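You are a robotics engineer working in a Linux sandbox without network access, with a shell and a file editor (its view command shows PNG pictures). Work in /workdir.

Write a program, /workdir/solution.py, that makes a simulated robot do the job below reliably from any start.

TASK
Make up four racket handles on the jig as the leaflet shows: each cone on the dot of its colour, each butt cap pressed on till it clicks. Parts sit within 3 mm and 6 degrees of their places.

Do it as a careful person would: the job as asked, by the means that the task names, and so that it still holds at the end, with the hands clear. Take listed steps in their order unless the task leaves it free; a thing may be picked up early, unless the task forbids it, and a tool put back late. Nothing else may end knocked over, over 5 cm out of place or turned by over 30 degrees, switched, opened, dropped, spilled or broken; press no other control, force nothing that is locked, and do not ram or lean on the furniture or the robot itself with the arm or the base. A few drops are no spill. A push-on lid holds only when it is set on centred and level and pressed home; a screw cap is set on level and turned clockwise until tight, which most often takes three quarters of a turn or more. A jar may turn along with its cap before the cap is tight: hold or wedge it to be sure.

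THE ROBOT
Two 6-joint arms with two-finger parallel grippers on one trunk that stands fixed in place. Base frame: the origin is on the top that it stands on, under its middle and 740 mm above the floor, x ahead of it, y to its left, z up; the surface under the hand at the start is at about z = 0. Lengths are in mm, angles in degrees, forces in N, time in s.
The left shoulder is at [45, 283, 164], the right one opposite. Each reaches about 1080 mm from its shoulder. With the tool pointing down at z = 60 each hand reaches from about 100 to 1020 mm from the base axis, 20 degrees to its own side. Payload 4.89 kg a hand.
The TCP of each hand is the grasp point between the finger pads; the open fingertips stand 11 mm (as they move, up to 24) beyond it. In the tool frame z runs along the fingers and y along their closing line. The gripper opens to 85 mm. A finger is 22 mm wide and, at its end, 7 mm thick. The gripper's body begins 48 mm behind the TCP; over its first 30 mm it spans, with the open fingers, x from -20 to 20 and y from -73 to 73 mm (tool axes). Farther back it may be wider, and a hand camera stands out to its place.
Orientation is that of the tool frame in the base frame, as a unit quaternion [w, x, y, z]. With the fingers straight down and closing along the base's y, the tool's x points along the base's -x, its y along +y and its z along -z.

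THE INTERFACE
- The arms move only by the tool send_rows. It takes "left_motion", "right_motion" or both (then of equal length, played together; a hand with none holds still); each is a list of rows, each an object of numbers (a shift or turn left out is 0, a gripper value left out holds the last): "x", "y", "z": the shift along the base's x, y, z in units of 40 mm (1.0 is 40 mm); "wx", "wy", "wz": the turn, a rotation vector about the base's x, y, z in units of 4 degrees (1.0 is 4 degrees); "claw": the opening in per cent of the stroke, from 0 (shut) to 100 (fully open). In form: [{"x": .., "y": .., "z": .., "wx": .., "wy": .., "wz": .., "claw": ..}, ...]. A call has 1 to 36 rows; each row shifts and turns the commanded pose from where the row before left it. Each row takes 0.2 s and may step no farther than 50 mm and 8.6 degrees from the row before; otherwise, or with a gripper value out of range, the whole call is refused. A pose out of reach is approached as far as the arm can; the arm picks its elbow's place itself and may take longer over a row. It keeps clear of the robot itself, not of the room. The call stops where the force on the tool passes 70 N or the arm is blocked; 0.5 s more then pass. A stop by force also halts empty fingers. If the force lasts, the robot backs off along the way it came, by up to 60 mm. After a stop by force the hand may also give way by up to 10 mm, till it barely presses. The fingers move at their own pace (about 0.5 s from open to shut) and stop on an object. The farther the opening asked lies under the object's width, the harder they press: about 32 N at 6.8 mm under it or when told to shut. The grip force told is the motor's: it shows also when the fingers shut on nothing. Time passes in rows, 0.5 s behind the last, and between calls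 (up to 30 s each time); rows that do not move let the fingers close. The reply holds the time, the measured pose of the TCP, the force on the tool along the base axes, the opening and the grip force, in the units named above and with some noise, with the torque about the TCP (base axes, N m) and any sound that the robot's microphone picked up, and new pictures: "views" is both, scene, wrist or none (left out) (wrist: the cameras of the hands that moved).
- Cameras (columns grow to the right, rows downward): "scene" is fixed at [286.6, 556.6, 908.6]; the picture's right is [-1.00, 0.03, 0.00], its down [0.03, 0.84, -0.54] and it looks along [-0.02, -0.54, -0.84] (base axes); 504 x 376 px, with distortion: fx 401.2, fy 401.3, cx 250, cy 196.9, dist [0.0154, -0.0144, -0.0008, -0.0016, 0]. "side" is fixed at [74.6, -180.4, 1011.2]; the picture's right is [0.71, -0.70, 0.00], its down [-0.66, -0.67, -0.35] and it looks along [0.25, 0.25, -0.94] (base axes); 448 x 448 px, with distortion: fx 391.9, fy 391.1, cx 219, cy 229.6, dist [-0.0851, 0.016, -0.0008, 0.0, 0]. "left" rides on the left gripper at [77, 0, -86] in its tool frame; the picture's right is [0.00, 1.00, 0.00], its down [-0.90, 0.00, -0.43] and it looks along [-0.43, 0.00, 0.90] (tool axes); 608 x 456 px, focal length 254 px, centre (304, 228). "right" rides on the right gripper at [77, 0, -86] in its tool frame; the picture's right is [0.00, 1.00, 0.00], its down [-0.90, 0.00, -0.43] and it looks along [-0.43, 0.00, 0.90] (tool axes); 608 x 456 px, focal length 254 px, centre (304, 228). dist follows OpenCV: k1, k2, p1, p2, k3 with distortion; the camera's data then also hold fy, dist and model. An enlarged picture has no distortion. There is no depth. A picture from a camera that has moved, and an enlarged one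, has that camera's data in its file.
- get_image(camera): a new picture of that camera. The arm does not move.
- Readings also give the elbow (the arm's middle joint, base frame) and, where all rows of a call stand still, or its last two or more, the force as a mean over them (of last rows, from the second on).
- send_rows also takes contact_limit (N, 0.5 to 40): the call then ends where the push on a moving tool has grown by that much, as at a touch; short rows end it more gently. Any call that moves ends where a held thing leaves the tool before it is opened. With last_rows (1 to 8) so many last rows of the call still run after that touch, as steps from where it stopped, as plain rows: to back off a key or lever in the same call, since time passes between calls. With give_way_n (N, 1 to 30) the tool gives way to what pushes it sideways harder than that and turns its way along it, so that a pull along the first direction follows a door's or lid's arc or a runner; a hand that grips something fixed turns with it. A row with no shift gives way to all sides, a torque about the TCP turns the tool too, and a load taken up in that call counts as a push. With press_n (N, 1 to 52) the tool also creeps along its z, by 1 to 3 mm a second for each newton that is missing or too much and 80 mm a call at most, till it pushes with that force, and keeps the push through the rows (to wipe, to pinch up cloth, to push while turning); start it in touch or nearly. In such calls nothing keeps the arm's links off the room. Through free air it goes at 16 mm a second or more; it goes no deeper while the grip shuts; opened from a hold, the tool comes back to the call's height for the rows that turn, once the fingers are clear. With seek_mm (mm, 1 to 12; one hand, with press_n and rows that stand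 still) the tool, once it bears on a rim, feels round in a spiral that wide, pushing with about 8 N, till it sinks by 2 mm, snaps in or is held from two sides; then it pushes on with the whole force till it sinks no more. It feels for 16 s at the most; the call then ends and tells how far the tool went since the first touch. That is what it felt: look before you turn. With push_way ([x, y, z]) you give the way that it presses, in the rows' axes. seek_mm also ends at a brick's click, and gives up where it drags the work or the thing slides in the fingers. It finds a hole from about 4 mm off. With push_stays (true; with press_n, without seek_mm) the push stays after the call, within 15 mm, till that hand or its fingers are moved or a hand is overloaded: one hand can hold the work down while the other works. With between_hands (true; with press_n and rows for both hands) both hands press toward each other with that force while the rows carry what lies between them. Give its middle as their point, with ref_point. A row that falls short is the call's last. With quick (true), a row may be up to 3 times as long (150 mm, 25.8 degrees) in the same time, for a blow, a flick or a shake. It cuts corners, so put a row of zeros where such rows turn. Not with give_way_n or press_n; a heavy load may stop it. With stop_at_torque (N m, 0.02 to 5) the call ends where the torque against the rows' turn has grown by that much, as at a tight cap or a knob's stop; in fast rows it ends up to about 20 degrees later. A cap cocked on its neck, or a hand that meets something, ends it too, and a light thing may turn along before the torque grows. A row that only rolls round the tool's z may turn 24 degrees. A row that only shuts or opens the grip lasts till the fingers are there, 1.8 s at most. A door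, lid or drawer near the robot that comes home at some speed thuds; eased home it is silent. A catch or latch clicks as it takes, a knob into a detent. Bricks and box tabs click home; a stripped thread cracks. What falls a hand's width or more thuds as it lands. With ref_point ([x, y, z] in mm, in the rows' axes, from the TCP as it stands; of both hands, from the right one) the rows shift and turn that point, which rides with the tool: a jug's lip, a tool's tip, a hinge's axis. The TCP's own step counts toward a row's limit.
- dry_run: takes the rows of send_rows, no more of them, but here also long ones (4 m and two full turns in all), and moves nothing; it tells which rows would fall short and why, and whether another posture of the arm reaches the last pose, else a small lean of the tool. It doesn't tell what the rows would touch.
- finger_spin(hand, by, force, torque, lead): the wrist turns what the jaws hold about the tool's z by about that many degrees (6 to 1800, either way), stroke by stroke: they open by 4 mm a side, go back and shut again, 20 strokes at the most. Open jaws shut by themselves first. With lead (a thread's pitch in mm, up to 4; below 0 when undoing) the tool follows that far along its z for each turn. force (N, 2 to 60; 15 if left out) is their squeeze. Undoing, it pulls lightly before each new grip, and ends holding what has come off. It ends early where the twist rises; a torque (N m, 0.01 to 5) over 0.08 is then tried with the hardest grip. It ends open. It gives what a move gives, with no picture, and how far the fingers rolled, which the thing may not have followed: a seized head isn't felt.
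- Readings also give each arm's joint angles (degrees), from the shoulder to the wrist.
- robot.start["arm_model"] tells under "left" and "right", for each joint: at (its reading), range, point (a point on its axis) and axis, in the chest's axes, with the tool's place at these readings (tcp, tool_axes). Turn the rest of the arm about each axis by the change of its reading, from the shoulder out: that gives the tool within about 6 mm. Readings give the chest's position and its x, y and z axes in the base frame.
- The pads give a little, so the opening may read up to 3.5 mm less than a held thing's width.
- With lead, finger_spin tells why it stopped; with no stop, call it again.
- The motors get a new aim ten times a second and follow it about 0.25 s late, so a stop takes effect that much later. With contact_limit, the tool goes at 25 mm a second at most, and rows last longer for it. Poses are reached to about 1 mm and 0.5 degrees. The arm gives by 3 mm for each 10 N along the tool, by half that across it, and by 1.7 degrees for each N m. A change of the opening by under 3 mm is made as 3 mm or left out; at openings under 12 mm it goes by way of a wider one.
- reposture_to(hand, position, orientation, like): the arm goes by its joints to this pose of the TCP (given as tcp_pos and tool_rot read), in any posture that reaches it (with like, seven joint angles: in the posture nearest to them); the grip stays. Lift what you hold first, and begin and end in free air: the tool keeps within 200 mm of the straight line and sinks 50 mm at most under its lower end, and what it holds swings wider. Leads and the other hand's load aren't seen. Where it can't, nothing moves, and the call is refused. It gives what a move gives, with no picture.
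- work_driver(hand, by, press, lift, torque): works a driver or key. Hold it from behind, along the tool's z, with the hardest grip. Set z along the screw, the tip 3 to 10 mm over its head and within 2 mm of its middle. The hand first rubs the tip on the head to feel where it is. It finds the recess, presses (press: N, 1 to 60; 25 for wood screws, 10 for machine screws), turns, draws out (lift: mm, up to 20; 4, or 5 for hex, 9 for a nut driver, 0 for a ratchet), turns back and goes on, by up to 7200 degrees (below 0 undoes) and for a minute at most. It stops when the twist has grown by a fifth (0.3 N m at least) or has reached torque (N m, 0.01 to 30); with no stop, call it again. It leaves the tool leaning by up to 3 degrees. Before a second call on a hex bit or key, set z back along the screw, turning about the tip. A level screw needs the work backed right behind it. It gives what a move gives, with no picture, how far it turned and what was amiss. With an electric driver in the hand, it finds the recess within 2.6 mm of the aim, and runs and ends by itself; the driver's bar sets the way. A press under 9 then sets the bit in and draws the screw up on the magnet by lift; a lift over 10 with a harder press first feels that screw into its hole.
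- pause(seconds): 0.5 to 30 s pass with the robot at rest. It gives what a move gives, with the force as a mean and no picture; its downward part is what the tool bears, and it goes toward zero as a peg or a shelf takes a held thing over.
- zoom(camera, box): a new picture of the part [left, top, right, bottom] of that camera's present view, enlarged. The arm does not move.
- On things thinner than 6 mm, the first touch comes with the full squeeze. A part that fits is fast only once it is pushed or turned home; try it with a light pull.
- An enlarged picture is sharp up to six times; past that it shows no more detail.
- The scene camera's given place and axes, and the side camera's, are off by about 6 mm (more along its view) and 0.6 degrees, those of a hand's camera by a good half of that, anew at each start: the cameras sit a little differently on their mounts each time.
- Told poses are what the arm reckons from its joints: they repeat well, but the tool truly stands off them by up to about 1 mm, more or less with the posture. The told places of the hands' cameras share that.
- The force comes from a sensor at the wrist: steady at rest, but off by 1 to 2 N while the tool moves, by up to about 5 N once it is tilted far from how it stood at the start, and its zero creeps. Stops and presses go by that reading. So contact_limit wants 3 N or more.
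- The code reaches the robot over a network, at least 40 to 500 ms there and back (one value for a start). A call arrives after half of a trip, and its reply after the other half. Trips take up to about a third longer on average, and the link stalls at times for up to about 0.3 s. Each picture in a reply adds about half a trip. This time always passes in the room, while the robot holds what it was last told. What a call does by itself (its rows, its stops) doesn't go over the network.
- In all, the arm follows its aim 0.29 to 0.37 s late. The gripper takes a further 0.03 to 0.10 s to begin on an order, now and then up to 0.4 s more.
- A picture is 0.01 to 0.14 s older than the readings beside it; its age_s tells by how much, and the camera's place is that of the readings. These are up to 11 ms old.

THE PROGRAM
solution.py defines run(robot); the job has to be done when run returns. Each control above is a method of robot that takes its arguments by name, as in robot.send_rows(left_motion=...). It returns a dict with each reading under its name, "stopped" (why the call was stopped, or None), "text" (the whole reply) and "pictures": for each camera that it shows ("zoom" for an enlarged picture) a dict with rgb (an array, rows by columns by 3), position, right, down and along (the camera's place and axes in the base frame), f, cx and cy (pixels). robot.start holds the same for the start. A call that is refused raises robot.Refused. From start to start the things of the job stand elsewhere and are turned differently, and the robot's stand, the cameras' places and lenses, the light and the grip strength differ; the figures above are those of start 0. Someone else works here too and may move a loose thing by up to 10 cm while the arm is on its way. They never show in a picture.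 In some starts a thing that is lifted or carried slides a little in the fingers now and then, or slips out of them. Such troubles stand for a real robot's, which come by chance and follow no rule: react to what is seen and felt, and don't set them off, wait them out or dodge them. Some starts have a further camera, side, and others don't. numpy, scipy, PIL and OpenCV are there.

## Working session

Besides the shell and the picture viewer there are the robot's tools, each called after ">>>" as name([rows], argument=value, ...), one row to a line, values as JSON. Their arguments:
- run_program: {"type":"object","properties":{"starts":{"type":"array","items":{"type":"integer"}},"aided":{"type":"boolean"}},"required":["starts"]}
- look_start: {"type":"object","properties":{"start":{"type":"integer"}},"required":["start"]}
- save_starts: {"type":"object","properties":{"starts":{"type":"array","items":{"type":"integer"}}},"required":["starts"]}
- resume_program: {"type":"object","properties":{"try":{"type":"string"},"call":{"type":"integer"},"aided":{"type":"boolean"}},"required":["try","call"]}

Start 0 reads:
time: 0.0
left_tcp_pos: [548.0, 232.1, 316.3]
left_tool_rot: [-0.001, 0.0, 1.0, 0.001]
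left_ft_force: [-0.1, 0.0, 0.0]
left_ft_torque: [0.0, -0.01, 0.01]
left_width: 85.2
left_grasp_force: 0.1
left_joint angles: [6.3, 2.0, 0.0, 92.4, 94.4, 90.1, 6.3]
left_elbow: [74.1, 411.0, 589.2]
right_tcp_pos: [546.6, -269.0, 256.8]
right_tool_rot: [0.0, 0.0, 1.0, 0.0]
right_ft_force: [0.0, 0.1, 0.1]
right_ft_torque: [-0.02, 0.0, 0.0]
right_width: 85.2
right_grasp_force: 0.0
right_joint angles: [2.0, 1.4, 0.0, 101.9, 103.2, 90.0, 2.0]
right_elbow: [70.1, -413.0, 589.2]
chest position: [0.0, -0.0, 163.8]
chest axes: [[1.0, 0.0, 0.0], [0.0, 1.0, 0.0], [0.0, 0.0, 1.0]]
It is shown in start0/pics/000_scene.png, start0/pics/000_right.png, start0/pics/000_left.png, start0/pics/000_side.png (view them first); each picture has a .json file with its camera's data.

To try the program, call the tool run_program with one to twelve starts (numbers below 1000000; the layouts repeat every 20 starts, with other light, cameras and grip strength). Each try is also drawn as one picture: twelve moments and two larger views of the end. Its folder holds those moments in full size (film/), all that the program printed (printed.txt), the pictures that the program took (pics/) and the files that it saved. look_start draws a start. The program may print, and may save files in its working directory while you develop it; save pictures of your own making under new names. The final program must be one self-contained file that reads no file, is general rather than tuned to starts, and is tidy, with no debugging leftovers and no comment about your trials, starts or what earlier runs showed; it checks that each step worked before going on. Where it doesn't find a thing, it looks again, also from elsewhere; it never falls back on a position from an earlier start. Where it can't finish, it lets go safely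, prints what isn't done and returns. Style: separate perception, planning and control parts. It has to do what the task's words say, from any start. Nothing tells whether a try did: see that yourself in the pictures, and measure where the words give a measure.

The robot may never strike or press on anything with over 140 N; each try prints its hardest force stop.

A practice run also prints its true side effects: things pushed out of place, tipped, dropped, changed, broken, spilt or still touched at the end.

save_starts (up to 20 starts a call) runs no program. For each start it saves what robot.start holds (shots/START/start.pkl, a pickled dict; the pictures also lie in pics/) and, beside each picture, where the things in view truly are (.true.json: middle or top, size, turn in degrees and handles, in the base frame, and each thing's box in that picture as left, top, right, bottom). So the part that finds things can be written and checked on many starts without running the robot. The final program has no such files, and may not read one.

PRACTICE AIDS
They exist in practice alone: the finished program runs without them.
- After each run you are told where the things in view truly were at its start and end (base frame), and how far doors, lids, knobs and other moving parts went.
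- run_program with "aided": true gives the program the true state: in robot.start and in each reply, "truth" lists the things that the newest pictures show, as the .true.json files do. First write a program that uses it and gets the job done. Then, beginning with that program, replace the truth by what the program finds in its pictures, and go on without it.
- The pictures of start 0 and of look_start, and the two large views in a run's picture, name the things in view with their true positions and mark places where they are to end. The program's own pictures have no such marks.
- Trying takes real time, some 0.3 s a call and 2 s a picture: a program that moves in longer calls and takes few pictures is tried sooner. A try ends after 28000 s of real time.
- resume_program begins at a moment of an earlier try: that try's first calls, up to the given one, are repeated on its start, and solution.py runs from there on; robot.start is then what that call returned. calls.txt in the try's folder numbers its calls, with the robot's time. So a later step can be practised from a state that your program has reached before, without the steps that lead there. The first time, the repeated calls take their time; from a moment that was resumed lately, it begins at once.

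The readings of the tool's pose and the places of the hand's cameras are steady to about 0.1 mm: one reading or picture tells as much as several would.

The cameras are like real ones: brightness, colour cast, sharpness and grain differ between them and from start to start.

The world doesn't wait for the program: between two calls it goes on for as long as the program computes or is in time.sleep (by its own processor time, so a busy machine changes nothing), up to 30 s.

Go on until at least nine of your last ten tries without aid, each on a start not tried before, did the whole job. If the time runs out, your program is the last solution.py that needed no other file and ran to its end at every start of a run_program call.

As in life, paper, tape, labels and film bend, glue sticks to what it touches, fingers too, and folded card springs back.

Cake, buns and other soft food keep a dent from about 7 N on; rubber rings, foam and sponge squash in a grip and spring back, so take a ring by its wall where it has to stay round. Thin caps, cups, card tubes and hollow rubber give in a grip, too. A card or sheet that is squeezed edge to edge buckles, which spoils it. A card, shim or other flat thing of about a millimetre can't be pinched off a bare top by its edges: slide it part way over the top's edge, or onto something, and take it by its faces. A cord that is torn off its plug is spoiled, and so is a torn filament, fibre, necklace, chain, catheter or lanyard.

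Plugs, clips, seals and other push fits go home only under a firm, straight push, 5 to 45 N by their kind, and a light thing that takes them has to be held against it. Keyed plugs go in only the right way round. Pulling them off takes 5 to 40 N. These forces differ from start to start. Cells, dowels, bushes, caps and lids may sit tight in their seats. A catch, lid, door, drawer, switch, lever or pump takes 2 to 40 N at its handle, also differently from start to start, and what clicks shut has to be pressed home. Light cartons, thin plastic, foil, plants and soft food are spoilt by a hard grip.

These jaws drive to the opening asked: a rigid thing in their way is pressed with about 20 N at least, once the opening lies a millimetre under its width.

```bash
cd /workdir && ls -laR . | head -60 && cat start0/pics/*.json && nproc && free -g && python3 -V
```

```text
.:
total 16
drwxr-xr-x  4 agent agent 4096 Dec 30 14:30 .
drwxr-xr-x 22 root  root  4096 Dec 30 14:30 ..
drwxr-xr-x  2 agent agent 4096 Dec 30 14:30 pics
drwxr-xr-x  3 agent agent 4096 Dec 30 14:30 start0

./pics:
total 8
drwxr-xr-x 2 agent agent 4096 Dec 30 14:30 .
drwxr-xr-x 4 agent agent 4096 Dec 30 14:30 ..

./start0:
total 12
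drwxr-xr-x 3 agent agent 4096 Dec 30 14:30 .
drwxr-xr-x 4 agent agent 4096 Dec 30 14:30 ..
drwxr-xr-x 2 agent agent 4096 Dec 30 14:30 pics

./start0/pics:
total 1260
drwxr-xr-x 2 agent agent   4096 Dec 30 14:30 .
drwxr-xr-x 3 agent agent   4096 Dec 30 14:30 ..
-rw-r--r-- 1 agent agent    191 Jan  1  1970 000_left.json
-rw-r--r-- 1 agent agent 308623 Jan  1  1970 000_left.png
-rw-r--r-- 1 agent agent    194 Jan  1  1970 000_right.json
-rw-r--r-- 1 agent agent 315011 Jan  1  1970 000_right.png
-rw-r--r-- 1 agent agent    275 Jan  1  1970 000_scene.json
-rw-r--r-- 1 agent agent 303918 Jan  1  1970 000_scene.png
-rw-r--r-- 1 agent agent    270 Jan  1  1970 000_side.json
-rw-r--r-- 1 agent agent 330715 Jan  1  1970 000_side.png
{"position": [470.6, 231.8, 401.6], "right": [-0.0009, 1.0, 0.0018], "down": [0.9031, 0.0001, 0.4295], "along": [0.4295, 0.002, -0.9031], "f": 254.3, "cx": 304.0, "cy": 228.0, "age_s": 0.037}{"position": [469.1, -269.9, 341.6], "right": [-0.0017, 1.0, -0.0004], "down": [0.9029, 0.0017, 0.4299], "along": [0.4299, 0.0004, -0.9029], "f": 254.3, "cx": 304.0, "cy": 228.0, "age_s": 0.046}{"position": [286.6, 556.6, 908.6], "right": [-0.9996, 0.0298, 0.0], "down": [0.0251, 0.8417, -0.5393], "along": [-0.0161, -0.5391, -0.8421], "f": 401.2, "cx": 250.0, "cy": 196.9, "fy": 401.3, "dist": [0.0154, -0.0144, -0.0008, -0.0016, 0], "model": "radial", "age_s": 0.044}{"position": [74.6, -180.4, 1011.2], "right": [0.7135, -0.7007, 0.0], "down": [-0.656, -0.6679, -0.3515], "along": [0.2463, 0.2508, -0.9362], "f": 391.9, "cx": 219.0, "cy": 229.6, "fy": 391.1, "dist": [-0.0851, 0.016, -0.0008, 0.0, 0], "model": "radial", "age_s": 0.049}2
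               total        used        free      shared  buff/cache   available
Mem:               3           0           3           0           0           3
Swap:              0           0           0
Python 3.13.15
```

View /workdir/start0/pics/000_scene.png

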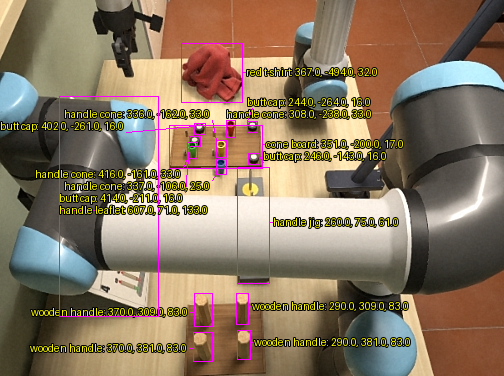

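View /workdir/start0/pics/000_right.png

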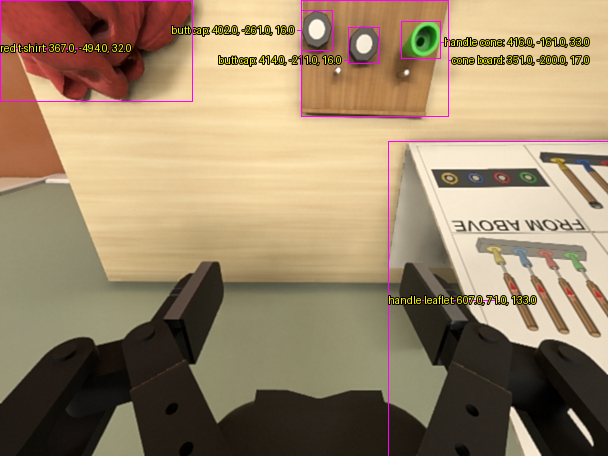

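View /workdir/start0/pics/000_left.png

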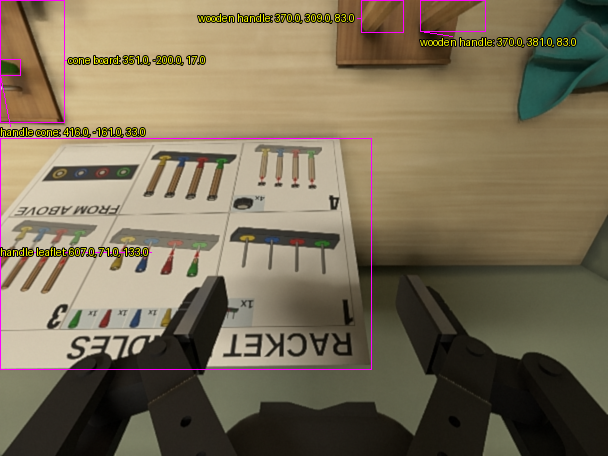

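View /workdir/start0/pics/000_side.png

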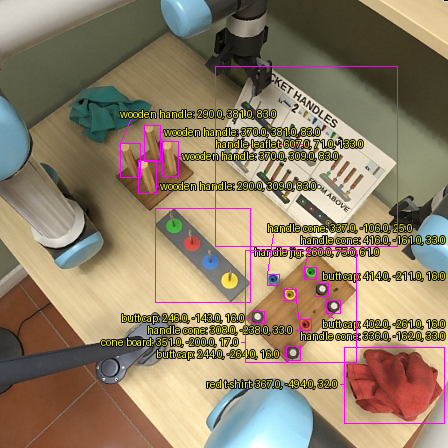

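>>> save_starts(starts=[0,1,2,3,4,5,6,7,8,9,10,11,12,13,14,15,16,17,18,19])

```text
shots/0: start.pkl, pics/000_scene.true.json, pics/000_right.true.json, pics/000_left.true.json, pics/000_side.true.json
shots/1: start.pkl, pics/000_scene.true.json, pics/000_right.true.json, pics/000_left.true.json, pics/000_side.true.json
shots/2: start.pkl, pics/000_scene.true.json, pics/000_right.true.json, pics/000_left.true.json, pics/000_side.true.json
shots/3: start.pkl, pics/000_scene.true.json, pics/000_right.true.json, pics/000_left.true.json, pics/000_side.true.json
shots/4: start.pkl, pics/000_scene.true.json, pics/000_right.true.json, pics/000_left.true.json, pics/000_side.true.json
shots/5: start.pkl, pics/000_scene.true.json, pics/000_right.true.json, pics/000_left.true.json, pics/000_side.true.json
start 6: the simulator could not run this start; take another
shots/7: start.pkl, pics/000_scene.true.json, pics/000_right.true.json, pics/000_left.true.json, pics/000_side.true.json
shots/8: start.pkl, pics/000_scene.true.json, pics/000_right.true.json, pics/000_left.true.json, pics/000_side.true.json
shots/9: start.pkl, pics/000_scene.true.json, pics/000_right.true.json, pics/000_left.true.json, pics/000_side.true.json
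shots/10: start.pkl, pics/000_scene.true.json, pics/000_right.true.json, pics/000_left.true.json, pics/000_side.true.json
shots/11: start.pkl, pics/000_scene.true.json, pics/000_right.true.json, pics/000_left.true.json, pics/000_side.true.json
shots/12: start.pkl, pics/000_scene.true.json, pics/000_right.true.json, pics/000_left.true.json, pics/000_side.true.json
shots/13: start.pkl, pics/000_scene.true.json, pics/000_right.true.json, pics/000_left.true.json, pics/000_side.true.json
shots/14: start.pkl, pics/000_scene.true.json, pics/000_right.true.json, pics/000_left.true.json, pics/000_side.true.json
shots/15: start.pkl, pics/000_scene.true.json, pics/000_right.true.json, pics/000_left.true.json, pics/000_side.true.json
shots/16: start.pkl, pics/000_scene.true.json, pics/000_right.true.json, pics/000_left.true.json, pics/000_side.true.json
shots/17: start.pkl, pics/000_scene.true.json, pics/000_right.true.json, pics/000_left.true.json, pics/000_side.true.json
shots/18: start.pkl, pics/000_scene.true.json, pics/000_right.true.json, pics/000_left.true.json, pics/000_side.true.json
shots/19: start.pkl, pics/000_scene.true.json, pics/000_right.true.json, pics/000_left.true.json, pics/000_side.true.json
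```

>>> look_start(start=1)

```text
time: 0.0
left_tcp_pos: [527.0, 193.4, 281.0]
left_tool_rot: [0.0, 0.0, 1.0, 0.0]
left_ft_force: [0.1, 0.0, 0.0]
left_ft_torque: [0.0, 0.02, -0.01]
left_width: 85.0
left_grasp_force: 0.0
left_joint angles: [10.9, 2.1, 0.0, 97.6, 99.6, 90.0, 11.0]
left_elbow: [73.9, 410.0, 589.3]
right_tcp_pos: [513.1, -282.1, 271.6]
right_tool_rot: [-0.001, 0.0, 1.0, 0.0]
right_ft_force: [0.1, -0.1, 0.0]
right_ft_torque: [0.01, 0.01, 0.0]
right_width: 85.0
right_grasp_force: 0.1
right_joint angles: [0.5, -4.1, 0.0, 105.0, 100.8, 90.0, 0.5]
right_elbow: [28.9, -412.9, 587.8]
chest position: [-0.3, 0.0, 164.0]
chest axes: [[1.0, 0.0, 0.0], [0.0, 1.0, 0.0], [0.0, 0.0, 1.0]]
pictures: runs/002_start1/pics/000_scene.png, runs/002_start1/pics/000_right.png, runs/002_start1/pics/000_left.png, runs/002_start1/pics/000_side.png
```

```bash
cd /workdir && ls shots/0 shots/0/pics && cat shots/0/pics/000_side.true.json && python3 -c "
import pickle
s=pickle.load(open('shots/0/start.pkl','rb'))
for k,v in s.items():
    if k=='pictures':
        for c,p in v.items(): print(c,{a:(b.shape if a=='rgb' else b) for a,b in p.items()})
    else: print(k,repr(v))
"
```

```text
shots/0:
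pics
start.pkl

shots/0/pics:
000_left.json
000_left.png
000_left.true.json
000_right.json
000_right.png
000_right.true.json
000_scene.json
000_scene.png
000_scene.true.json
000_side.json
000_side.png
000_side.true.json
{"time_s": 0.0, "things": [{"name": "handle jig", "centre": [260.0, 75.0, 61.0], "size": [290.0, 70.0, 121.0], "yaw": -90.0, "tilt": 0, "foot_top_z": [0.0, 121.0], "box": [155, 208, 250, 302]}, {"name": "handle cone", "centre": [416.0, -161.0, 33.0], "size": [26.0, 26.0, 49.0], "yaw": 6.0, "tilt": 0, "foot_top_z": [8.0, 57.0], "box": [304, 267, 316, 279]}, {"name": "wooden handle", "centre": [290.0, 381.0, 83.0], "size": [24.0, 24.0, 150.0], "yaw": 90.0, "tilt": 0, "foot_top_z": [8.0, 158.0], "box": [120, 143, 140, 177]}, {"name": "handle cone", "centre": [308.0, -238.0, 33.0], "size": [26.0, 26.0, 49.0], "yaw": 64.0, "tilt": 0, "foot_top_z": [8.0, 57.0], "box": [299, 319, 311, 330]}, {"name": "wooden handle", "centre": [290.0, 309.0, 83.0], "size": [24.0, 24.0, 150.0], "yaw": 90.0, "tilt": 0, "foot_top_z": [8.0, 158.0], "box": [138, 160, 156, 193]}, {"name": "handle cone", "centre": [337.0, -106.0, 25.0], "size": [26.0, 26.0, 49.0], "yaw": -144.0, "tilt": 0, "foot_top_z": [0.0, 49.0], "box": [267, 274, 279, 285]}, {"name": "wooden handle", "centre": [370.0, 381.0, 83.0], "size": [24.0, 24.0, 150.0], "yaw": 90.0, "tilt": 0, "foot_top_z": [8.0, 158.0], "box": [144, 125, 160, 161]}, {"name": "handle cone", "centre": [336.0, -162.0, 33.0], "size": [26.0, 26.0, 49.0], "yaw": 124.0, "tilt": 0, "foot_top_z": [8.0, 57.0], "box": [284, 289, 296, 300]}, {"name": "wooden handle", "centre": [370.0, 309.0, 83.0], "size": [24.0, 24.0, 150.0], "yaw": 90.0, "tilt": 0, "foot_top_z": [8.0, 158.0], "box": [162, 141, 178, 176]}, {"name": "butt cap", "centre": [246.0, -143.0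, 16.0], "size": [29.0, 29.0, 15.0], "yaw": -72.0, "tilt": 0, "foot_top_z": [8.0, 23.0], "box": [251, 311, 264, 323]}, {"name": "butt cap", "centre": [244.0, -264.0, 16.0], "size": [29.0, 29.0, 15.0], "yaw": -162.0, "tilt": 0, "foot_top_z": [8.0, 23.0], "box": [286, 346, 300, 360]}, {"name": "butt cap", "centre": [414.0, -211.0, 16.0], "size": [29.0, 29.0, 15.0], "yaw": -2.0, "tilt": 0, "foot_top_z": [8.0, 23.0], "box": [315, 283, 328, 296]}, {"name": "butt cap", "centre": [402.0, -261.0, 16.0], "size": [29.0, 29.0, 15.0], "yaw": 74.0, "tilt": 0, "foot_top_z": [8.0, 23.0], "box": [326, 300, 340, 313]}, {"name": "handle leaflet", "centre": [607.0, 71.0, 133.0], "size": [420.0, 193.0, 265.0], "yaw": -89.0, "tilt": 0, "foot_top_z": [0.0, 265.0], "box": [215, 66, 397, 246]}, {"name": "cone board", "centre": [351.0, -200.0, 17.0], "size": [150.0, 260.0, 33.0], "yaw": -91.0, "tilt": 0, "foot_top_z": [0.0, 33.0], "box": [245, 250, 356, 362]}, {"name": "red t-shirt", "centre": [367.0, -494.0, 32.0], "corners": [[268.0, -450.0, 2.0], [438.0, -594.0, 4.0], [468.0, -545.0, 4.0], [320.0, -377.0, 8.0]], "top_z": 111.0, "own_corners": [[446.0, -490.0, 1.0], [374.0, -498.0, 1.0], [318.0, -396.0, 1.0], [422.0, -571.0, 1.0]], "lies_open": 0.21, "neck": [283.0, -472.0, 5.0], "box": [344, 347, 444, 423]}]}stopped None
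text 'time: 0.0\nleft_tcp_pos: [548.0, 232.1, 316.3]\nleft_tool_rot: [-0.001, 0.0, 1.0, 0.001]\nleft_ft_force: [-0.1, 0.0, 0.0]\nleft_ft_torque: [0.0, -0.01, 0.01]\nleft_width: 85.2\nleft_grasp_force: 0.1\nleft_joint angles: [6.3, 2.0, 0.0, 92.4, 94.4, 90.1, 6.3]\nleft_elbow: [74.1, 411.0, 589.2]\nright_tcp_pos: [546.6, -269.0, 256.8]\nright_tool_rot: [0.0, 0.0, 1.0, 0.0]\nright_ft_force: [0.0, 0.1, 0.1]\nright_ft_torque: [-0.02, 0.0, 0.0]\nright_width: 85.2\nright_grasp_force: 0.0\nright_joint angles: [2.0, 1.4, 0.0, 101.9, 103.2, 90.0, 2.0]\nright_elbow: [70.1, -413.0, 589.2]\nchest position: [0.0, -0.0, 163.8]\nchest axes: [[1.0, 0.0, 0.0], [0.0, 1.0, 0.0], [0.0, 0.0, 1.0]]'
time 0.0
left_tcp_pos [548.0, 232.1, 316.3]
left_tool_rot [-0.001, 0.0, 1.0, 0.001]
left_ft_force [-0.1, 0.0, 0.0]
left_ft_torque [0.0, -0.01, 0.01]
left_width 85.2
left_grasp_force 0.1
left_joint angles [6.3, 2.0, 0.0, 92.4, 94.4, 90.1, 6.3]
left_elbow [74.1, 411.0, 589.2]
right_tcp_pos [546.6, -269.0, 256.8]
right_tool_rot [0.0, 0.0, 1.0, 0.0]
right_ft_force [0.0, 0.1, 0.1]
right_ft_torque [-0.02, 0.0, 0.0]
right_width 85.2
right_grasp_force 0.0
right_joint angles [2.0, 1.4, 0.0, 101.9, 103.2, 90.0, 2.0]
right_elbow [70.1, -413.0, 589.2]
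chest position [0.0, -0.0, 163.8]
chest axes [[1.0, 0.0, 0.0], [0.0, 1.0, 0.0], [0.0, 0.0, 1.0]]
scene {'position': array([286.6, 556.6, 908.6]), 'right': array([-0.9996,  0.0298,  0.    ]), 'down': array([ 0.0251,  0.8417, -0.5393]), 'along': array([-0.0161, -0.5391, -0.8421]), 'f': 401.2, 'cx': 250.0, 'cy': 196.9, 'fy': 401.3, 'dist': array([ 0.0154, -0.0144, -0.0008, -0.0016,  0.    ]), 'model': 'radial', 'age_s': 0.044, 'rgb': (376, 504, 3)}
right {'position': array([ 469.1, -269.9,  341.6]), 'right': array([-1.7e-03,  1.0e+00, -4.0e-04]), 'down': array([0.9029, 0.0017, 0.4299]), 'along': array([ 4.299e-01,  4.000e-04, -9.029e-01]), 'f': 254.3, 'cx': 304.0, 'cy': 228.0, 'age_s': 0.046, 'rgb': (456, 608, 3)}
left {'position': array([470.6, 231.8, 401.6]), 'right': array([-9.0e-04,  1.0e+00,  1.8e-03]), 'down': array([9.031e-01, 1.000e-04, 4.295e-01]), 'along': array([ 0.4295,  0.002 , -0.9031]), 'f': 254.3, 'cx': 304.0, 'cy': 228.0, 'age_s': 0.037, 'rgb': (456, 608, 3)}
side {'position': array([  74.6, -180.4, 1011.2]), 'right': array([ 0.7135, -0.7007,  0.    ]), 'down': array([-0.656 , -0.6679, -0.3515]), 'along': array([ 0.2463,  0.2508, -0.9362]), 'f': 391.9, 'cx': 219.0, 'cy': 229.6, 'fy': 391.1, 'dist': array([-0.0851,  0.016 , -0.0008,  0.    ,  0.    ]), 'model': 'radial', 'age_s': 0.049, 'rgb': (448, 448, 3)}
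arm_model {'left': {'at': [6.27, 2.02, 0.01, 92.44, 94.39, 90.11, 6.27], 'range': [[-170.0, 170.0], [-95.0, 112.0], [0.0, 0.0], [2.0, 164.0], [-66.0, 273.0], [-170.0, 170.0], [-175.0, 175.0]], 'point': [[60.0, 420.0, 0.0], [44.9, 282.8, 0.0], [44.9, 282.8, 0.0], [74.1, 411.4, 424.8], [462.6, 368.7, 394.3], [448.7, 242.5, 394.3], [548.0, 231.8, 294.2]], 'axis': [[0.0, 0.0, -1.0], [0.1092, 0.994, 0.0], [0.0, 0.0, 0.0], [0.1092, 0.994, 0.0], [-0.1092, -0.994, 0.0], [0.994, -0.1092, -0.0012], [0.001, -0.002, 1.0]], 'slides': [False, False, False, False, False, False, False], 'tcp': [547.9, 232.0, 152.1], 'tool_axes': [[-1.0, 0.0001, 0.001], [0.0001, 1.0, 0.002], [-0.001, 0.002, -1.0]]}, 'right': {'at': [1.99, 1.38, 0.0, 101.88, 103.24, 89.99, 1.97], 'range': [[-170.0, 170.0], [-95.0, 112.0], [0.0, 0.0], [2.0, 164.0], [-66.0, 273.0], [-170.0, 170.0], [-175.0, 175.0]], 'point': [[60.0, -420.0, 0.0], [55.2, -282.1, 0.0], [55.2, -282.1, 0.0], [70.0, -412.6, 424.9], [451.3, -399.4, 335.0], [446.9, -272.5, 335.0], [546.8, -269.0, 235.0]], 'axis': [[0.0, 0.0, 1.0], [-0.0348, 0.9994, 0.0], [0.0, 0.0, 0.0], [-0.0348, 0.9994, 0.0], [0.0348, -0.9994, 0.0], [-0.9994, -0.0348, 0.0004], [-0.0004, 0.0001, -1.0]], 'slides': [False, False, False, False, False, False, False], 'tcp': [546.7, -268.9, 92.9], 'tool_axes': [[-1.0, -0.0004, 0.0004], [-0.0004, 1.0, 0.0001], [-0.0004, 0.0001, -1.0]]}}
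```

View /workdir/runs/002_start1/pics/000_side.png

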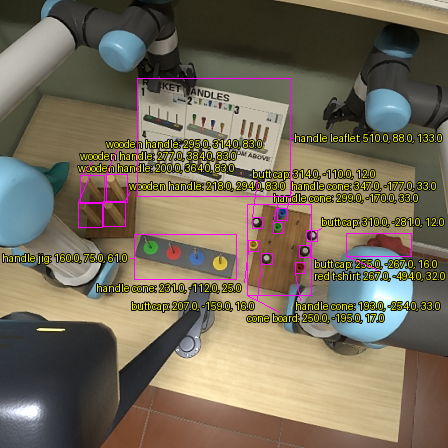

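```bash
cd /workdir && cat > tab.py <<'E'
import json,glob,pickle,sys
for s in sorted(int(x.split('/')[1]) for x in glob.glob('shots/*')):
    try: st=pickle.load(open(f'shots/{s}/start.pkl','rb'))
    except Exception as e: print(s,'none'); continue
    th={}
    for f in glob.glob(f'shots/{s}/pics/*.true.json'):
        for t in json.load(open(f))['things']:
            th[(t['name'],tuple(t['centre']))]=t
    print('==',s,[k for k in st if isinstance(st[k],dict)],st['left_tcp_pos'],st['right_tcp_pos'],st['chest position'])
    names=sorted(set(k[0] for k in th))
    for n in names:
        print('   ',n,[(tuple(int(c) for c in t['centre']),t.get('yaw'),) + ((t.get('tilt'),) if t.get('tilt') else ()) for k,t in th.items() if k[0]==n], set(tuple(t.get('size',[])) for k,t in th.items() if k[0]==n))
E
python3 tab.py
```

```text
== 0 ['pictures', 'arm_model'] [548.0, 232.1, 316.3] [546.6, -269.0, 256.8] [0.0, -0.0, 163.8]
    butt cap [((246, -143, 16), -72.0), ((244, -264, 16), -162.0), ((414, -211, 16), -2.0), ((402, -261, 16), 74.0)] {(29.0, 29.0, 15.0)}
    cone board [((351, -200, 17), -91.0)] {(150.0, 260.0, 33.0)}
    handle cone [((416, -161, 33), 6.0), ((308, -238, 33), 64.0), ((337, -106, 25), -144.0), ((336, -162, 33), 124.0)] {(26.0, 26.0, 49.0)}
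    handle jig [((260, 75, 61), -90.0)] {(290.0, 70.0, 121.0)}
    handle leaflet [((607, 71, 133), -89.0)] {(420.0, 193.0, 265.0)}
    red t-shirt [((367, -494, 32), None)] {()}
    wooden handle [((290, 381, 83), 90.0), ((290, 309, 83), 90.0), ((370, 381, 83), 90.0), ((370, 309, 83), 90.0)] {(24.0, 24.0, 150.0)}
== 1 ['pictures', 'arm_model'] [527.0, 193.4, 281.0] [513.1, -282.1, 271.6] [-0.3, 0.0, 164.0]
    butt cap [((255, -267, 16), 71.0), ((310, -281, 12), -131.0, 19), ((207, -159, 16), 90.0), ((314, -110, 12), -179.0, 21)] {(29.0, 29.0, 15.0)}
    cone board [((250, -195, 17), -90.0)] {(150.0, 260.0, 33.0)}
    handle cone [((299, -170, 33), -152.0), ((193, -254, 33), -61.0), ((347, -177, 33), 48.0), ((231, -112, 25), -112.0)] {(26.0, 26.0, 49.0)}
    handle jig [((160, 75, 61), -90.0)] {(290.0, 70.0, 121.0)}
    handle leaflet [((510, 88, 133), -91.0)] {(420.0, 193.0, 265.0)}
    red t-shirt [((267, -494, 32), None)] {()}
    wooden handle [((200, 364, 83), 105.0), ((218, 294, 83), 105.0), ((277, 384, 83), 105.0), ((295, 314, 83), 105.0)] {(24.0, 24.0, 150.0)}
== 2 ['pictures', 'arm_model'] [520.1, 452.7, 350.9] [557.3, -65.6, 337.9] [0.1, 0.0, 164.0]
    butt cap [((204, -150, 16), 138.0), ((286, -230, 12), 6.0, 21), ((252, -58, 12), -26.0, 18), ((257, -181, 16), 90.0)] {(29.0, 29.0, 15.0)}
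    cone board [((300, -145, 17), -90.0)] {(150.0, 260.0, 33.0)}
    handle board [((280, 395, 22), -90.0)] {(150.0, 170.0, 43.0)}
    handle cone [((373, -118, 33), 32.0), ((347, -177, 33), 67.0), ((351, -62, 25), 142.0), ((308, -109, 33), 90.0)] {(26.0, 26.0, 49.0)}
    handle jig [((158, 210, 61), -169.0)] {(290.0, 70.0, 121.0)}
    handle leaflet [((561, 75, 133), -91.0)] {(420.0, 193.0, 265.0)}
    wooden handle [((240, 431, 83), 90.0), ((240, 359, 83), 90.0), ((320, 431, 83), 90.0), ((320, 359, 83), 90.0)] {(24.0, 24.0, 150.0)}
== 3 ['pictures', 'arm_model'] [549.2, 420.9, 252.1] [559.4, -43.3, 278.1] [0.0, -0.0, 164.0]
    butt cap [((202, -109, 16), 90.0), ((207, -212, 16), -154.0), ((313, -47, 8), 167.0), ((263, -56, 12), -91.0, 18)] {(29.0, 29.0, 15.0)}
    cone board [((300, -145, 17), -90.0)] {(150.0, 260.0, 33.0)}
    handle board [((280, 395, 22), -90.0)] {(150.0, 170.0, 43.0)}
    handle cone [((360, -144, 33), -31.0), ((320, -195, 33), -84.0), ((391, -201, 33), 39.0), ((363, -87, 33), 128.0)] {(26.0, 26.0, 49.0)}
    handle jig [((206, 151, 61), -103.0)] {(290.0, 70.0, 121.0)}
    handle leaflet [((549, 138, 133), -91.0)] {(420.0, 193.0, 265.0)}
    wooden handle [((240, 431, 83), 90.0), ((240, 359, 83), 90.0), ((320, 431, 83), 90.0), ((320, 359, 83), 90.0)] {(24.0, 24.0, 150.0)}
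== 4 ['pictures', 'arm_model'] [531.5, 274.3, 286.6] [370.6, -118.6, 358.0] [-0.2, -0.0, 164.1]
    butt cap [((167, -132, 16), -132.0), ((180, -197, 16), 177.0), ((204, -60, 12), 82.0, 21), ((226, -195, 16), 0.0)] {(29.0, 29.0, 15.0)}
    cone board [((250, -145, 17), -90.0)] {(150.0, 260.0, 33.0)}
    handle board [((244, 391, 22), -92.0)] {(150.0, 170.0, 43.0)}
    handle cone [((306, -100, 33), -5.0), ((271, -177, 33), 63.0), ((338, -181, 33), 90.0), ((298, -52, 25), -59.0)] {(26.0, 26.0, 49.0)}
    handle jig [((160, 125, 61), -90.0)] {(290.0, 70.0, 121.0)}
    handle leaflet [((513, 81, 133), -88.0)] {(420.0, 193.0, 265.0)}
    wooden handle [((205, 428, 83), 88.0), ((203, 356, 83), 88.0), ((285, 426, 83), 88.0), ((282, 354, 83), 88.0)] {(24.0, 24.0, 150.0)}
== 5 ['pictures', 'arm_model'] [621.2, 380.1, 268.9] [554.4, -86.4, 290.4] [0.1, -0.1, 163.9]
    butt cap [((416, 37, 8), -123.0), ((373, -230, 12), 61.0, 20), ((257, -109, 16), 90.0), ((257, -181, 16), 90.0)] {(29.0, 29.0, 15.0)}
    cone board [((300, -145, 17), -90.0)] {(150.0, 260.0, 33.0)}
    handle board [((280, 395, 22), -90.0)] {(150.0, 170.0, 43.0)}
    handle cone [((388, -109, 33), 90.0), ((308, -181, 33), 90.0), ((367, -153, 33), -166.0), ((328, -83, 33), 165.0)] {(26.0, 26.0, 49.0)}
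    handle jig [((219, 87, 61), 161.0)] {(290.0, 70.0, 121.0)}
    handle leaflet [((565, 105, 133), -87.0)] {(420.0, 193.0, 265.0)}
    wooden handle [((240, 431, 83), 90.0), ((240, 359, 83), 90.0), ((320, 431, 83), 90.0), ((320, 359, 83), 90.0)] {(24.0, 24.0, 150.0)}
== 7 ['pictures', 'arm_model'] [471.8, 51.3, 271.5] [476.3, -296.8, 253.3] [0.1, -0.1, 163.9]
    butt cap [((152, -209, 16), 90.0), ((157, -361, 8), -133.0), ((200, -229, 16), 168.0), ((207, -281, 16), 90.0)] {(29.0, 29.0, 15.0)}
    cone board [((250, -245, 17), -90.0)] {(150.0, 260.0, 33.0)}
    handle cone [((210, -147, 25), -19.0), ((276, -223, 33), -56.0), ((306, -285, 33), 56.0), ((320, -160, 25), 154.0)] {(26.0, 26.0, 49.0)}
    handle jig [((151, 44, 61), -100.0)] {(290.0, 70.0, 121.0)}
    handle leaflet [((519, 17, 133), -88.0)] {(420.0, 193.0, 265.0)}
    red t-shirt [((267, -544, 32), None)] {()}
    wooden handle [((204, 330, 83), 86.0), ((198, 258, 83), 86.0), ((283, 324, 83), 86.0), ((278, 252, 83), 86.0)] {(24.0, 24.0, 150.0)}
== 8 ['pictures', 'arm_model'] [575.6, 348.5, 251.9] [528.9, -186.9, 304.1] [-0.1, -0.0, 163.9]
    butt cap [((215, -138, 16), 54.0), ((236, -232, 13), 101.0, 24), ((300, -66, 13), 11.0, 22), ((260, -186, 16), 90.0)] {(29.0, 29.0, 15.0)}
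    cone board [((303, -150, 17), -90.0)] {(150.0, 260.0, 33.0)}
    handle board [((280, 395, 22), -90.0)] {(150.0, 170.0, 43.0)}
    handle cone [((363, -48, 25), 136.0), ((354, -195, 33), 29.0), ((377, -142, 33), 161.0), ((311, -114, 33), 90.0)] {(26.0, 26.0, 49.0)}
    handle jig [((210, 125, 61), -90.0)] {(290.0, 70.0, 121.0)}
    handle leaflet [((570, 141, 133), -88.0)] {(420.0, 193.0, 265.0)}
    wooden handle [((240, 431, 83), 90.0), ((240, 359, 83), 90.0), ((320, 431, 83), 90.0), ((320, 359, 83), 90.0)] {(24.0, 24.0, 150.0)}
== 9 ['pictures', 'arm_model'] [470.0, 305.9, 255.8] [585.6, -183.4, 249.4] [-0.0, 0.1, 164.1]
    butt cap [((142, -172, 16), -31.0), ((152, -231, 16), 90.0), ((204, -224, 16), -138.0), ((320, -179, 16), -137.0)] {(29.0, 29.0, 15.0)}
    cone board [((250, -195, 17), -90.0)] {(150.0, 260.0, 33.0)}
    handle board [((256, 340, 22), -93.0)] {(150.0, 170.0, 43.0)}
    handle cone [((249, -97, 25), -139.0), ((332, -102, 25), 49.0), ((338, -231, 33), 90.0), ((236, -155, 33), 0.0)] {(26.0, 26.0, 49.0)}
    handle jig [((160, 121, 61), 170.0)] {(290.0, 70.0, 121.0)}
    handle leaflet [((510, 72, 133), -90.0)] {(420.0, 193.0, 265.0)}
    wooden handle [((218, 378, 83), 87.0), ((214, 306, 83), 87.0), ((298, 373, 83), 87.0), ((294, 302, 83), 87.0)] {(24.0, 24.0, 150.0)}
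== 10 ['pictures', 'arm_model'] [514.7, 223.3, 349.0] [653.4, -281.8, 271.7] [0.1, 0.1, 163.9]
    butt cap [((311, -134, 16), -162.0), ((325, -281, 12), 85.0, 20), ((362, -121, 16), 170.0), ((417, -114, 13), -92.0, 27)] {(29.0, 29.0, 15.0)}
    cone board [((400, -195, 17), -90.0)] {(150.0, 260.0, 33.0)}
    handle board [((386, 341, 22), -87.0)] {(150.0, 170.0, 43.0)}
    handle cone [((454, -175, 33), 133.0), ((372, -201, 33), -7.0), ((483, -245, 33), -152.0), ((408, -159, 33), 90.0)] {(26.0, 26.0, 49.0)}
    handle jig [((282, 54, 61), -123.0)] {(290.0, 70.0, 121.0)}
    handle leaflet [((649, 87, 133), -91.0)] {(420.0, 193.0, 265.0)}
    wooden handle [((344, 375, 83), 93.0), ((347, 303, 83), 45.0), ((424, 379, 83), 91.0), ((427, 307, 83), 87.0)] {(24.0, 24.0, 150.0)}
== 11 ['pictures', 'arm_model'] [532.8, 342.9, 284.8] [513.1, -281.9, 272.0] [-0.0, -0.0, 164.1]
    butt cap [((202, -159, 16), 90.0), ((202, -231, 16), 90.0), ((257, -159, 16), 90.0), ((296, -106, 12), -98.0, 17)] {(29.0, 29.0, 15.0)}
    cone board [((300, -195, 17), -90.0)] {(150.0, 260.0, 33.0)}
    handle cone [((355, -96, 25), -136.0), ((268, -241, 33), 86.0), ((388, -195, 33), -71.0), ((324, -214, 33), 12.0)] {(26.0, 26.0, 49.0)}
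    handle jig [((206, 122, 61), -13.0)] {(290.0, 70.0, 121.0)}
    handle leaflet [((560, 59, 133), -91.0)] {(420.0, 193.0, 265.0)}
    red t-shirt [((317, -494, 32), None)] {()}
    wooden handle [((239, 378, 83), 75.0), ((235, 306, 83), 84.0), ((318, 375, 83), 81.0), ((315, 302, 83), 90.0)] {(24.0, 24.0, 150.0)}
== 12 ['pictures', 'arm_model'] [507.9, 238.5, 358.1] [513.3, -281.7, 272.5] [-0.1, -0.1, 164.3]
    butt cap [((244, -330, 12), -174.0, 21), ((207, -227, 16), 12.0), ((262, -165, 14), -89.0, 29), ((398, -185, 16), 89.0)] {(29.0, 29.0, 15.0)}
    cone board [((300, -245, 17), -90.0)] {(150.0, 260.0, 33.0)}
    handle cone [((313, -296, 33), -153.0), ((336, -149, 25), 152.0), ((400, -242, 33), 46.0), ((337, -233, 33), -94.0)] {(26.0, 26.0, 49.0)}
    handle jig [((147, 156, 61), 173.0)] {(290.0, 70.0, 121.0)}
    handle leaflet [((568, -38, 133), -90.0)] {(420.0, 193.0, 265.0)}
    red t-shirt [((317, -544, 32), None)] {()}
    wooden handle [((234, 337, 83), 95.0), ((234, 265, 83), 102.0), ((315, 336, 83), 93.0), ((314, 265, 83), 88.0)] {(24.0, 24.0, 150.0)}
== 13 ['pictures', 'arm_model'] [630.8, 348.7, 285.1] [547.8, -118.7, 307.3] [-0.2, 0.0, 164.0]
    butt cap [((195, -176, 16), -153.0), ((206, -248, 16), -169.0), ((397, -101, 8), 18.0), ((250, -113, 13), -98.0, 25)] {(29.0, 29.0, 15.0)}
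    cone board [((300, -195, 17), -90.0)] {(150.0, 260.0, 33.0)}
    handle board [((332, 344, 22), -89.0)] {(150.0, 170.0, 43.0)}
    handle cone [((330, -251, 33), 8.0), ((266, -213, 33), 7.0), ((388, -231, 33), 90.0), ((340, -138, 33), 88.0)] {(26.0, 26.0, 49.0)}
    handle jig [((167, 168, 61), 5.0)] {(290.0, 70.0, 121.0)}
    handle leaflet [((562, -4, 133), -92.0)] {(420.0, 193.0, 265.0)}
    wooden handle [((292, 380, 83), 91.0), ((293, 308, 83), 91.0), ((372, 381, 83), 91.0), ((373, 309, 83), 91.0)] {(24.0, 24.0, 150.0)}
== 14 ['pictures', 'arm_model'] [515.8, 220.7, 314.4] [512.6, -282.0, 272.2] [0.0, -0.3, 163.9]
    butt cap [((352, -173, 16), -59.0), ((152, -231, 16), 90.0), ((227, -135, 16), 31.0), ((205, -217, 16), -99.0)] {(29.0, 29.0, 15.0)}
    cone board [((250, -195, 17), -90.0)] {(150.0, 260.0, 33.0)}
    handle cone [((304, -249, 33), 9.0), ((280, -95, 10), -179.0, 80), ((302, -201, 33), 4.0), ((251, -192, 33), -87.0)] {(26.0, 26.0, 49.0)}
    handle jig [((167, 50, 61), -109.0)] {(290.0, 70.0, 121.0)}
    handle leaflet [((500, 51, 133), -90.0)] {(420.0, 193.0, 265.0)}
    red t-shirt [((267, -494, 32), None)] {()}
    wooden handle [((194, 351, 83), 111.0), ((220, 284, 83), 111.0), ((268, 380, 83), 111.0), ((294, 313, 83), 111.0)] {(24.0, 24.0, 150.0)}
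== 15 ['pictures', 'arm_model'] [474.6, 4.1, 276.2] [494.4, -595.2, 257.4] [-0.0, -0.0, 164.0]
    butt cap [((302, -309, 16), 90.0), ((369, -433, 12), 55.0, 18), ((353, -335, 16), 68.0), ((357, -381, 16), 90.0)] {(29.0, 29.0, 15.0)}
    handle board [((398, 195, 22), -96.0)] {(150.0, 170.0, 43.0)}
    handle cone [((387, -247, 25), 176.0), ((466, -286, 33), 75.0), ((491, -345, 33), 87.0), ((406, -359, 33), -67.0)] {(26.0, 26.0, 49.0)}
    handle jig [((318, -114, 61), 26.0)] {(290.0, 70.0, 121.0)}
    handle leaflet [((661, -106, 133), -90.0)] {(420.0, 193.0, 265.0)}
    red t-shirt [((417, -644, 32), None)] {()}
    wooden handle [((362, 235, 83), 84.0), ((355, 163, 83), 84.0), ((442, 227, 83), 84.0), ((435, 155, 83), 84.0)] {(24.0, 24.0, 150.0)}
== 16 ['pictures', 'arm_model'] [489.6, 345.8, 274.7] [473.4, -33.2, 351.8] [0.0, -0.2, 164.0]
    butt cap [((250, -103, 8), -7.0), ((290, -162, 16), -177.0), ((374, -149, 16), 58.0), ((353, -48, 8), -85.0)] {(29.0, 29.0, 15.0)}
    cone board [((400, -145, 17), -90.0)] {(150.0, 260.0, 33.0)}
    handle board [((380, 395, 22), -90.0)] {(150.0, 170.0, 43.0)}
    handle cone [((488, -85, 33), -4.0), ((425, -116, 33), -88.0), ((472, -194, 33), 56.0), ((409, -58, 25), -29.0)] {(26.0, 26.0, 49.0)}
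    handle jig [((321, 215, 61), -18.0)] {(290.0, 70.0, 121.0)}
    handle leaflet [((654, 149, 133), -88.0)] {(420.0, 193.0, 265.0)}
    wooden handle [((340, 431, 83), 90.0), ((340, 359, 83), 90.0), ((420, 431, 83), 90.0), ((420, 359, 83), 90.0)] {(24.0, 24.0, 150.0)}
== 17 ['pictures', 'arm_model'] [581.9, 431.4, 327.7] [552.7, -99.2, 278.9] [0.1, -0.2, 164.0]
    butt cap [((413, -8, 12), -94.0, 19), ((202, -131, 16), 90.0), ((245, -39, 16), 122.0), ((257, -131, 16), 90.0)] {(29.0, 29.0, 15.0)}
    cone board [((300, -95, 17), -90.0)] {(150.0, 260.0, 33.0)}
    handle board [((280, 445, 22), -90.0)] {(150.0, 170.0, 43.0)}
    handle cone [((300, -4, 25), -157.0), ((351, -155, 33), -63.0), ((360, -39, 33), -144.0), ((308, -59, 33), 90.0)] {(26.0, 26.0, 49.0)}
    handle jig [((210, 175, 61), -90.0)] {(290.0, 70.0, 121.0)}
    handle leaflet [((564, 145, 133), -88.0)] {(420.0, 193.0, 265.0)}
    wooden handle [((240, 481, 83), 90.0), ((240, 409, 83), 90.0), ((320, 481, 83), 90.0), ((320, 409, 83), 90.0)] {(24.0, 24.0, 150.0)}
== 18 ['pictures', 'arm_model'] [474.5, -5.3, 229.8] [469.4, -550.3, 277.8] [0.1, -0.0, 163.8]
    butt cap [((199, -369, 16), -3.0), ((101, -236, 8), -87.0), ((302, -198, 8), -154.0), ((213, -297, 16), -103.0)] {(29.0, 29.0, 15.0)}
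    handle board [((230, 245, 22), -90.0)] {(150.0, 170.0, 43.0)}
    handle cone [((288, -248, 33), 156.0), ((287, -350, 33), 34.0), ((342, -349, 33), -161.0), ((226, -195, 25), 108.0)] {(26.0, 26.0, 49.0)}
    handle jig [((160, -25, 61), -90.0)] {(290.0, 70.0, 121.0)}
    handle leaflet [((507, -47, 133), -89.0)] {(420.0, 193.0, 265.0)}
    red t-shirt [((267, -594, 32), None)] {()}
    wooden handle [((190, 281, 83), 90.0), ((190, 209, 83), 90.0), ((270, 281, 83), 90.0), ((270, 209, 83), 90.0)] {(24.0, 24.0, 150.0)}
== 19 ['pictures', 'arm_model'] [474.5, -9.1, 229.5] [420.5, -592.1, 282.2] [-0.1, -0.1, 164.1]
    butt cap [((141, -240, 16), -136.0), ((338, -379, 13), 153.0, 21), ((231, -211, 13), -37.0, 22), ((196, -273, 16), 107.0)] {(29.0, 29.0, 15.0)}
    handle board [((246, 244, 22), -89.0)] {(150.0, 170.0, 43.0)}
    handle cone [((319, -223, 33), 134.0), ((237, -332, 33), 0.0), ((340, -284, 33), -173.0), ((271, -287, 33), 89.0)] {(26.0, 26.0, 49.0)}
    handle jig [((160, -25, 61), -90.0)] {(290.0, 70.0, 121.0)}
    handle leaflet [((512, -60, 133), -93.0)] {(420.0, 193.0, 265.0)}
    red t-shirt [((267, -594, 32), None)] {()}
    wooden handle [((206, 279, 83), 91.0), ((207, 207, 83), 91.0), ((286, 281, 83), 91.0), ((287, 209, 83), 91.0)] {(24.0, 24.0, 150.0)}
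```

```bash
cd /workdir && mkdir -p v && python3 -c "
import cv2,numpy as np,os
for cam in ['scene','side','left','right']:
    ims=[]
    for s in range(20):
        p=f'shots/{s}/pics/000_{cam}.png'
        im=cv2.imread(p) if os.path.exists(p) else None
        if im is None: im=np.zeros((376,504,3),np.uint8)
        print(cam,s,im.shape)
        im=cv2.resize(im,(400,int(400*im.shape[0]/im.shape[1])))
        c=np.zeros((400 if cam=='side' else 300,400,3),np.uint8); c[:min(im.shape[0],c.shape[0])]=im[:c.shape[0]]
        cv2.putText(c,str(s),(5,25),0,0.8,(255,0,255),2); ims.append(c)
    cv2.imwrite(f'v/all_{cam}.png',np.vstack([np.hstack(ims[i:i+5]) for i in range(0,20,5)]))
" | sort | uniq -c | awk '{print $2,$4,$5}' | sort | uniq -c
```

```text
      1 left (376, 504,
     19 left (456, 608,
      1 right (376, 504,
     19 right (456, 608,
     20 scene (376, 504,
      1 side (376, 504,
     19 side (448, 448,
```

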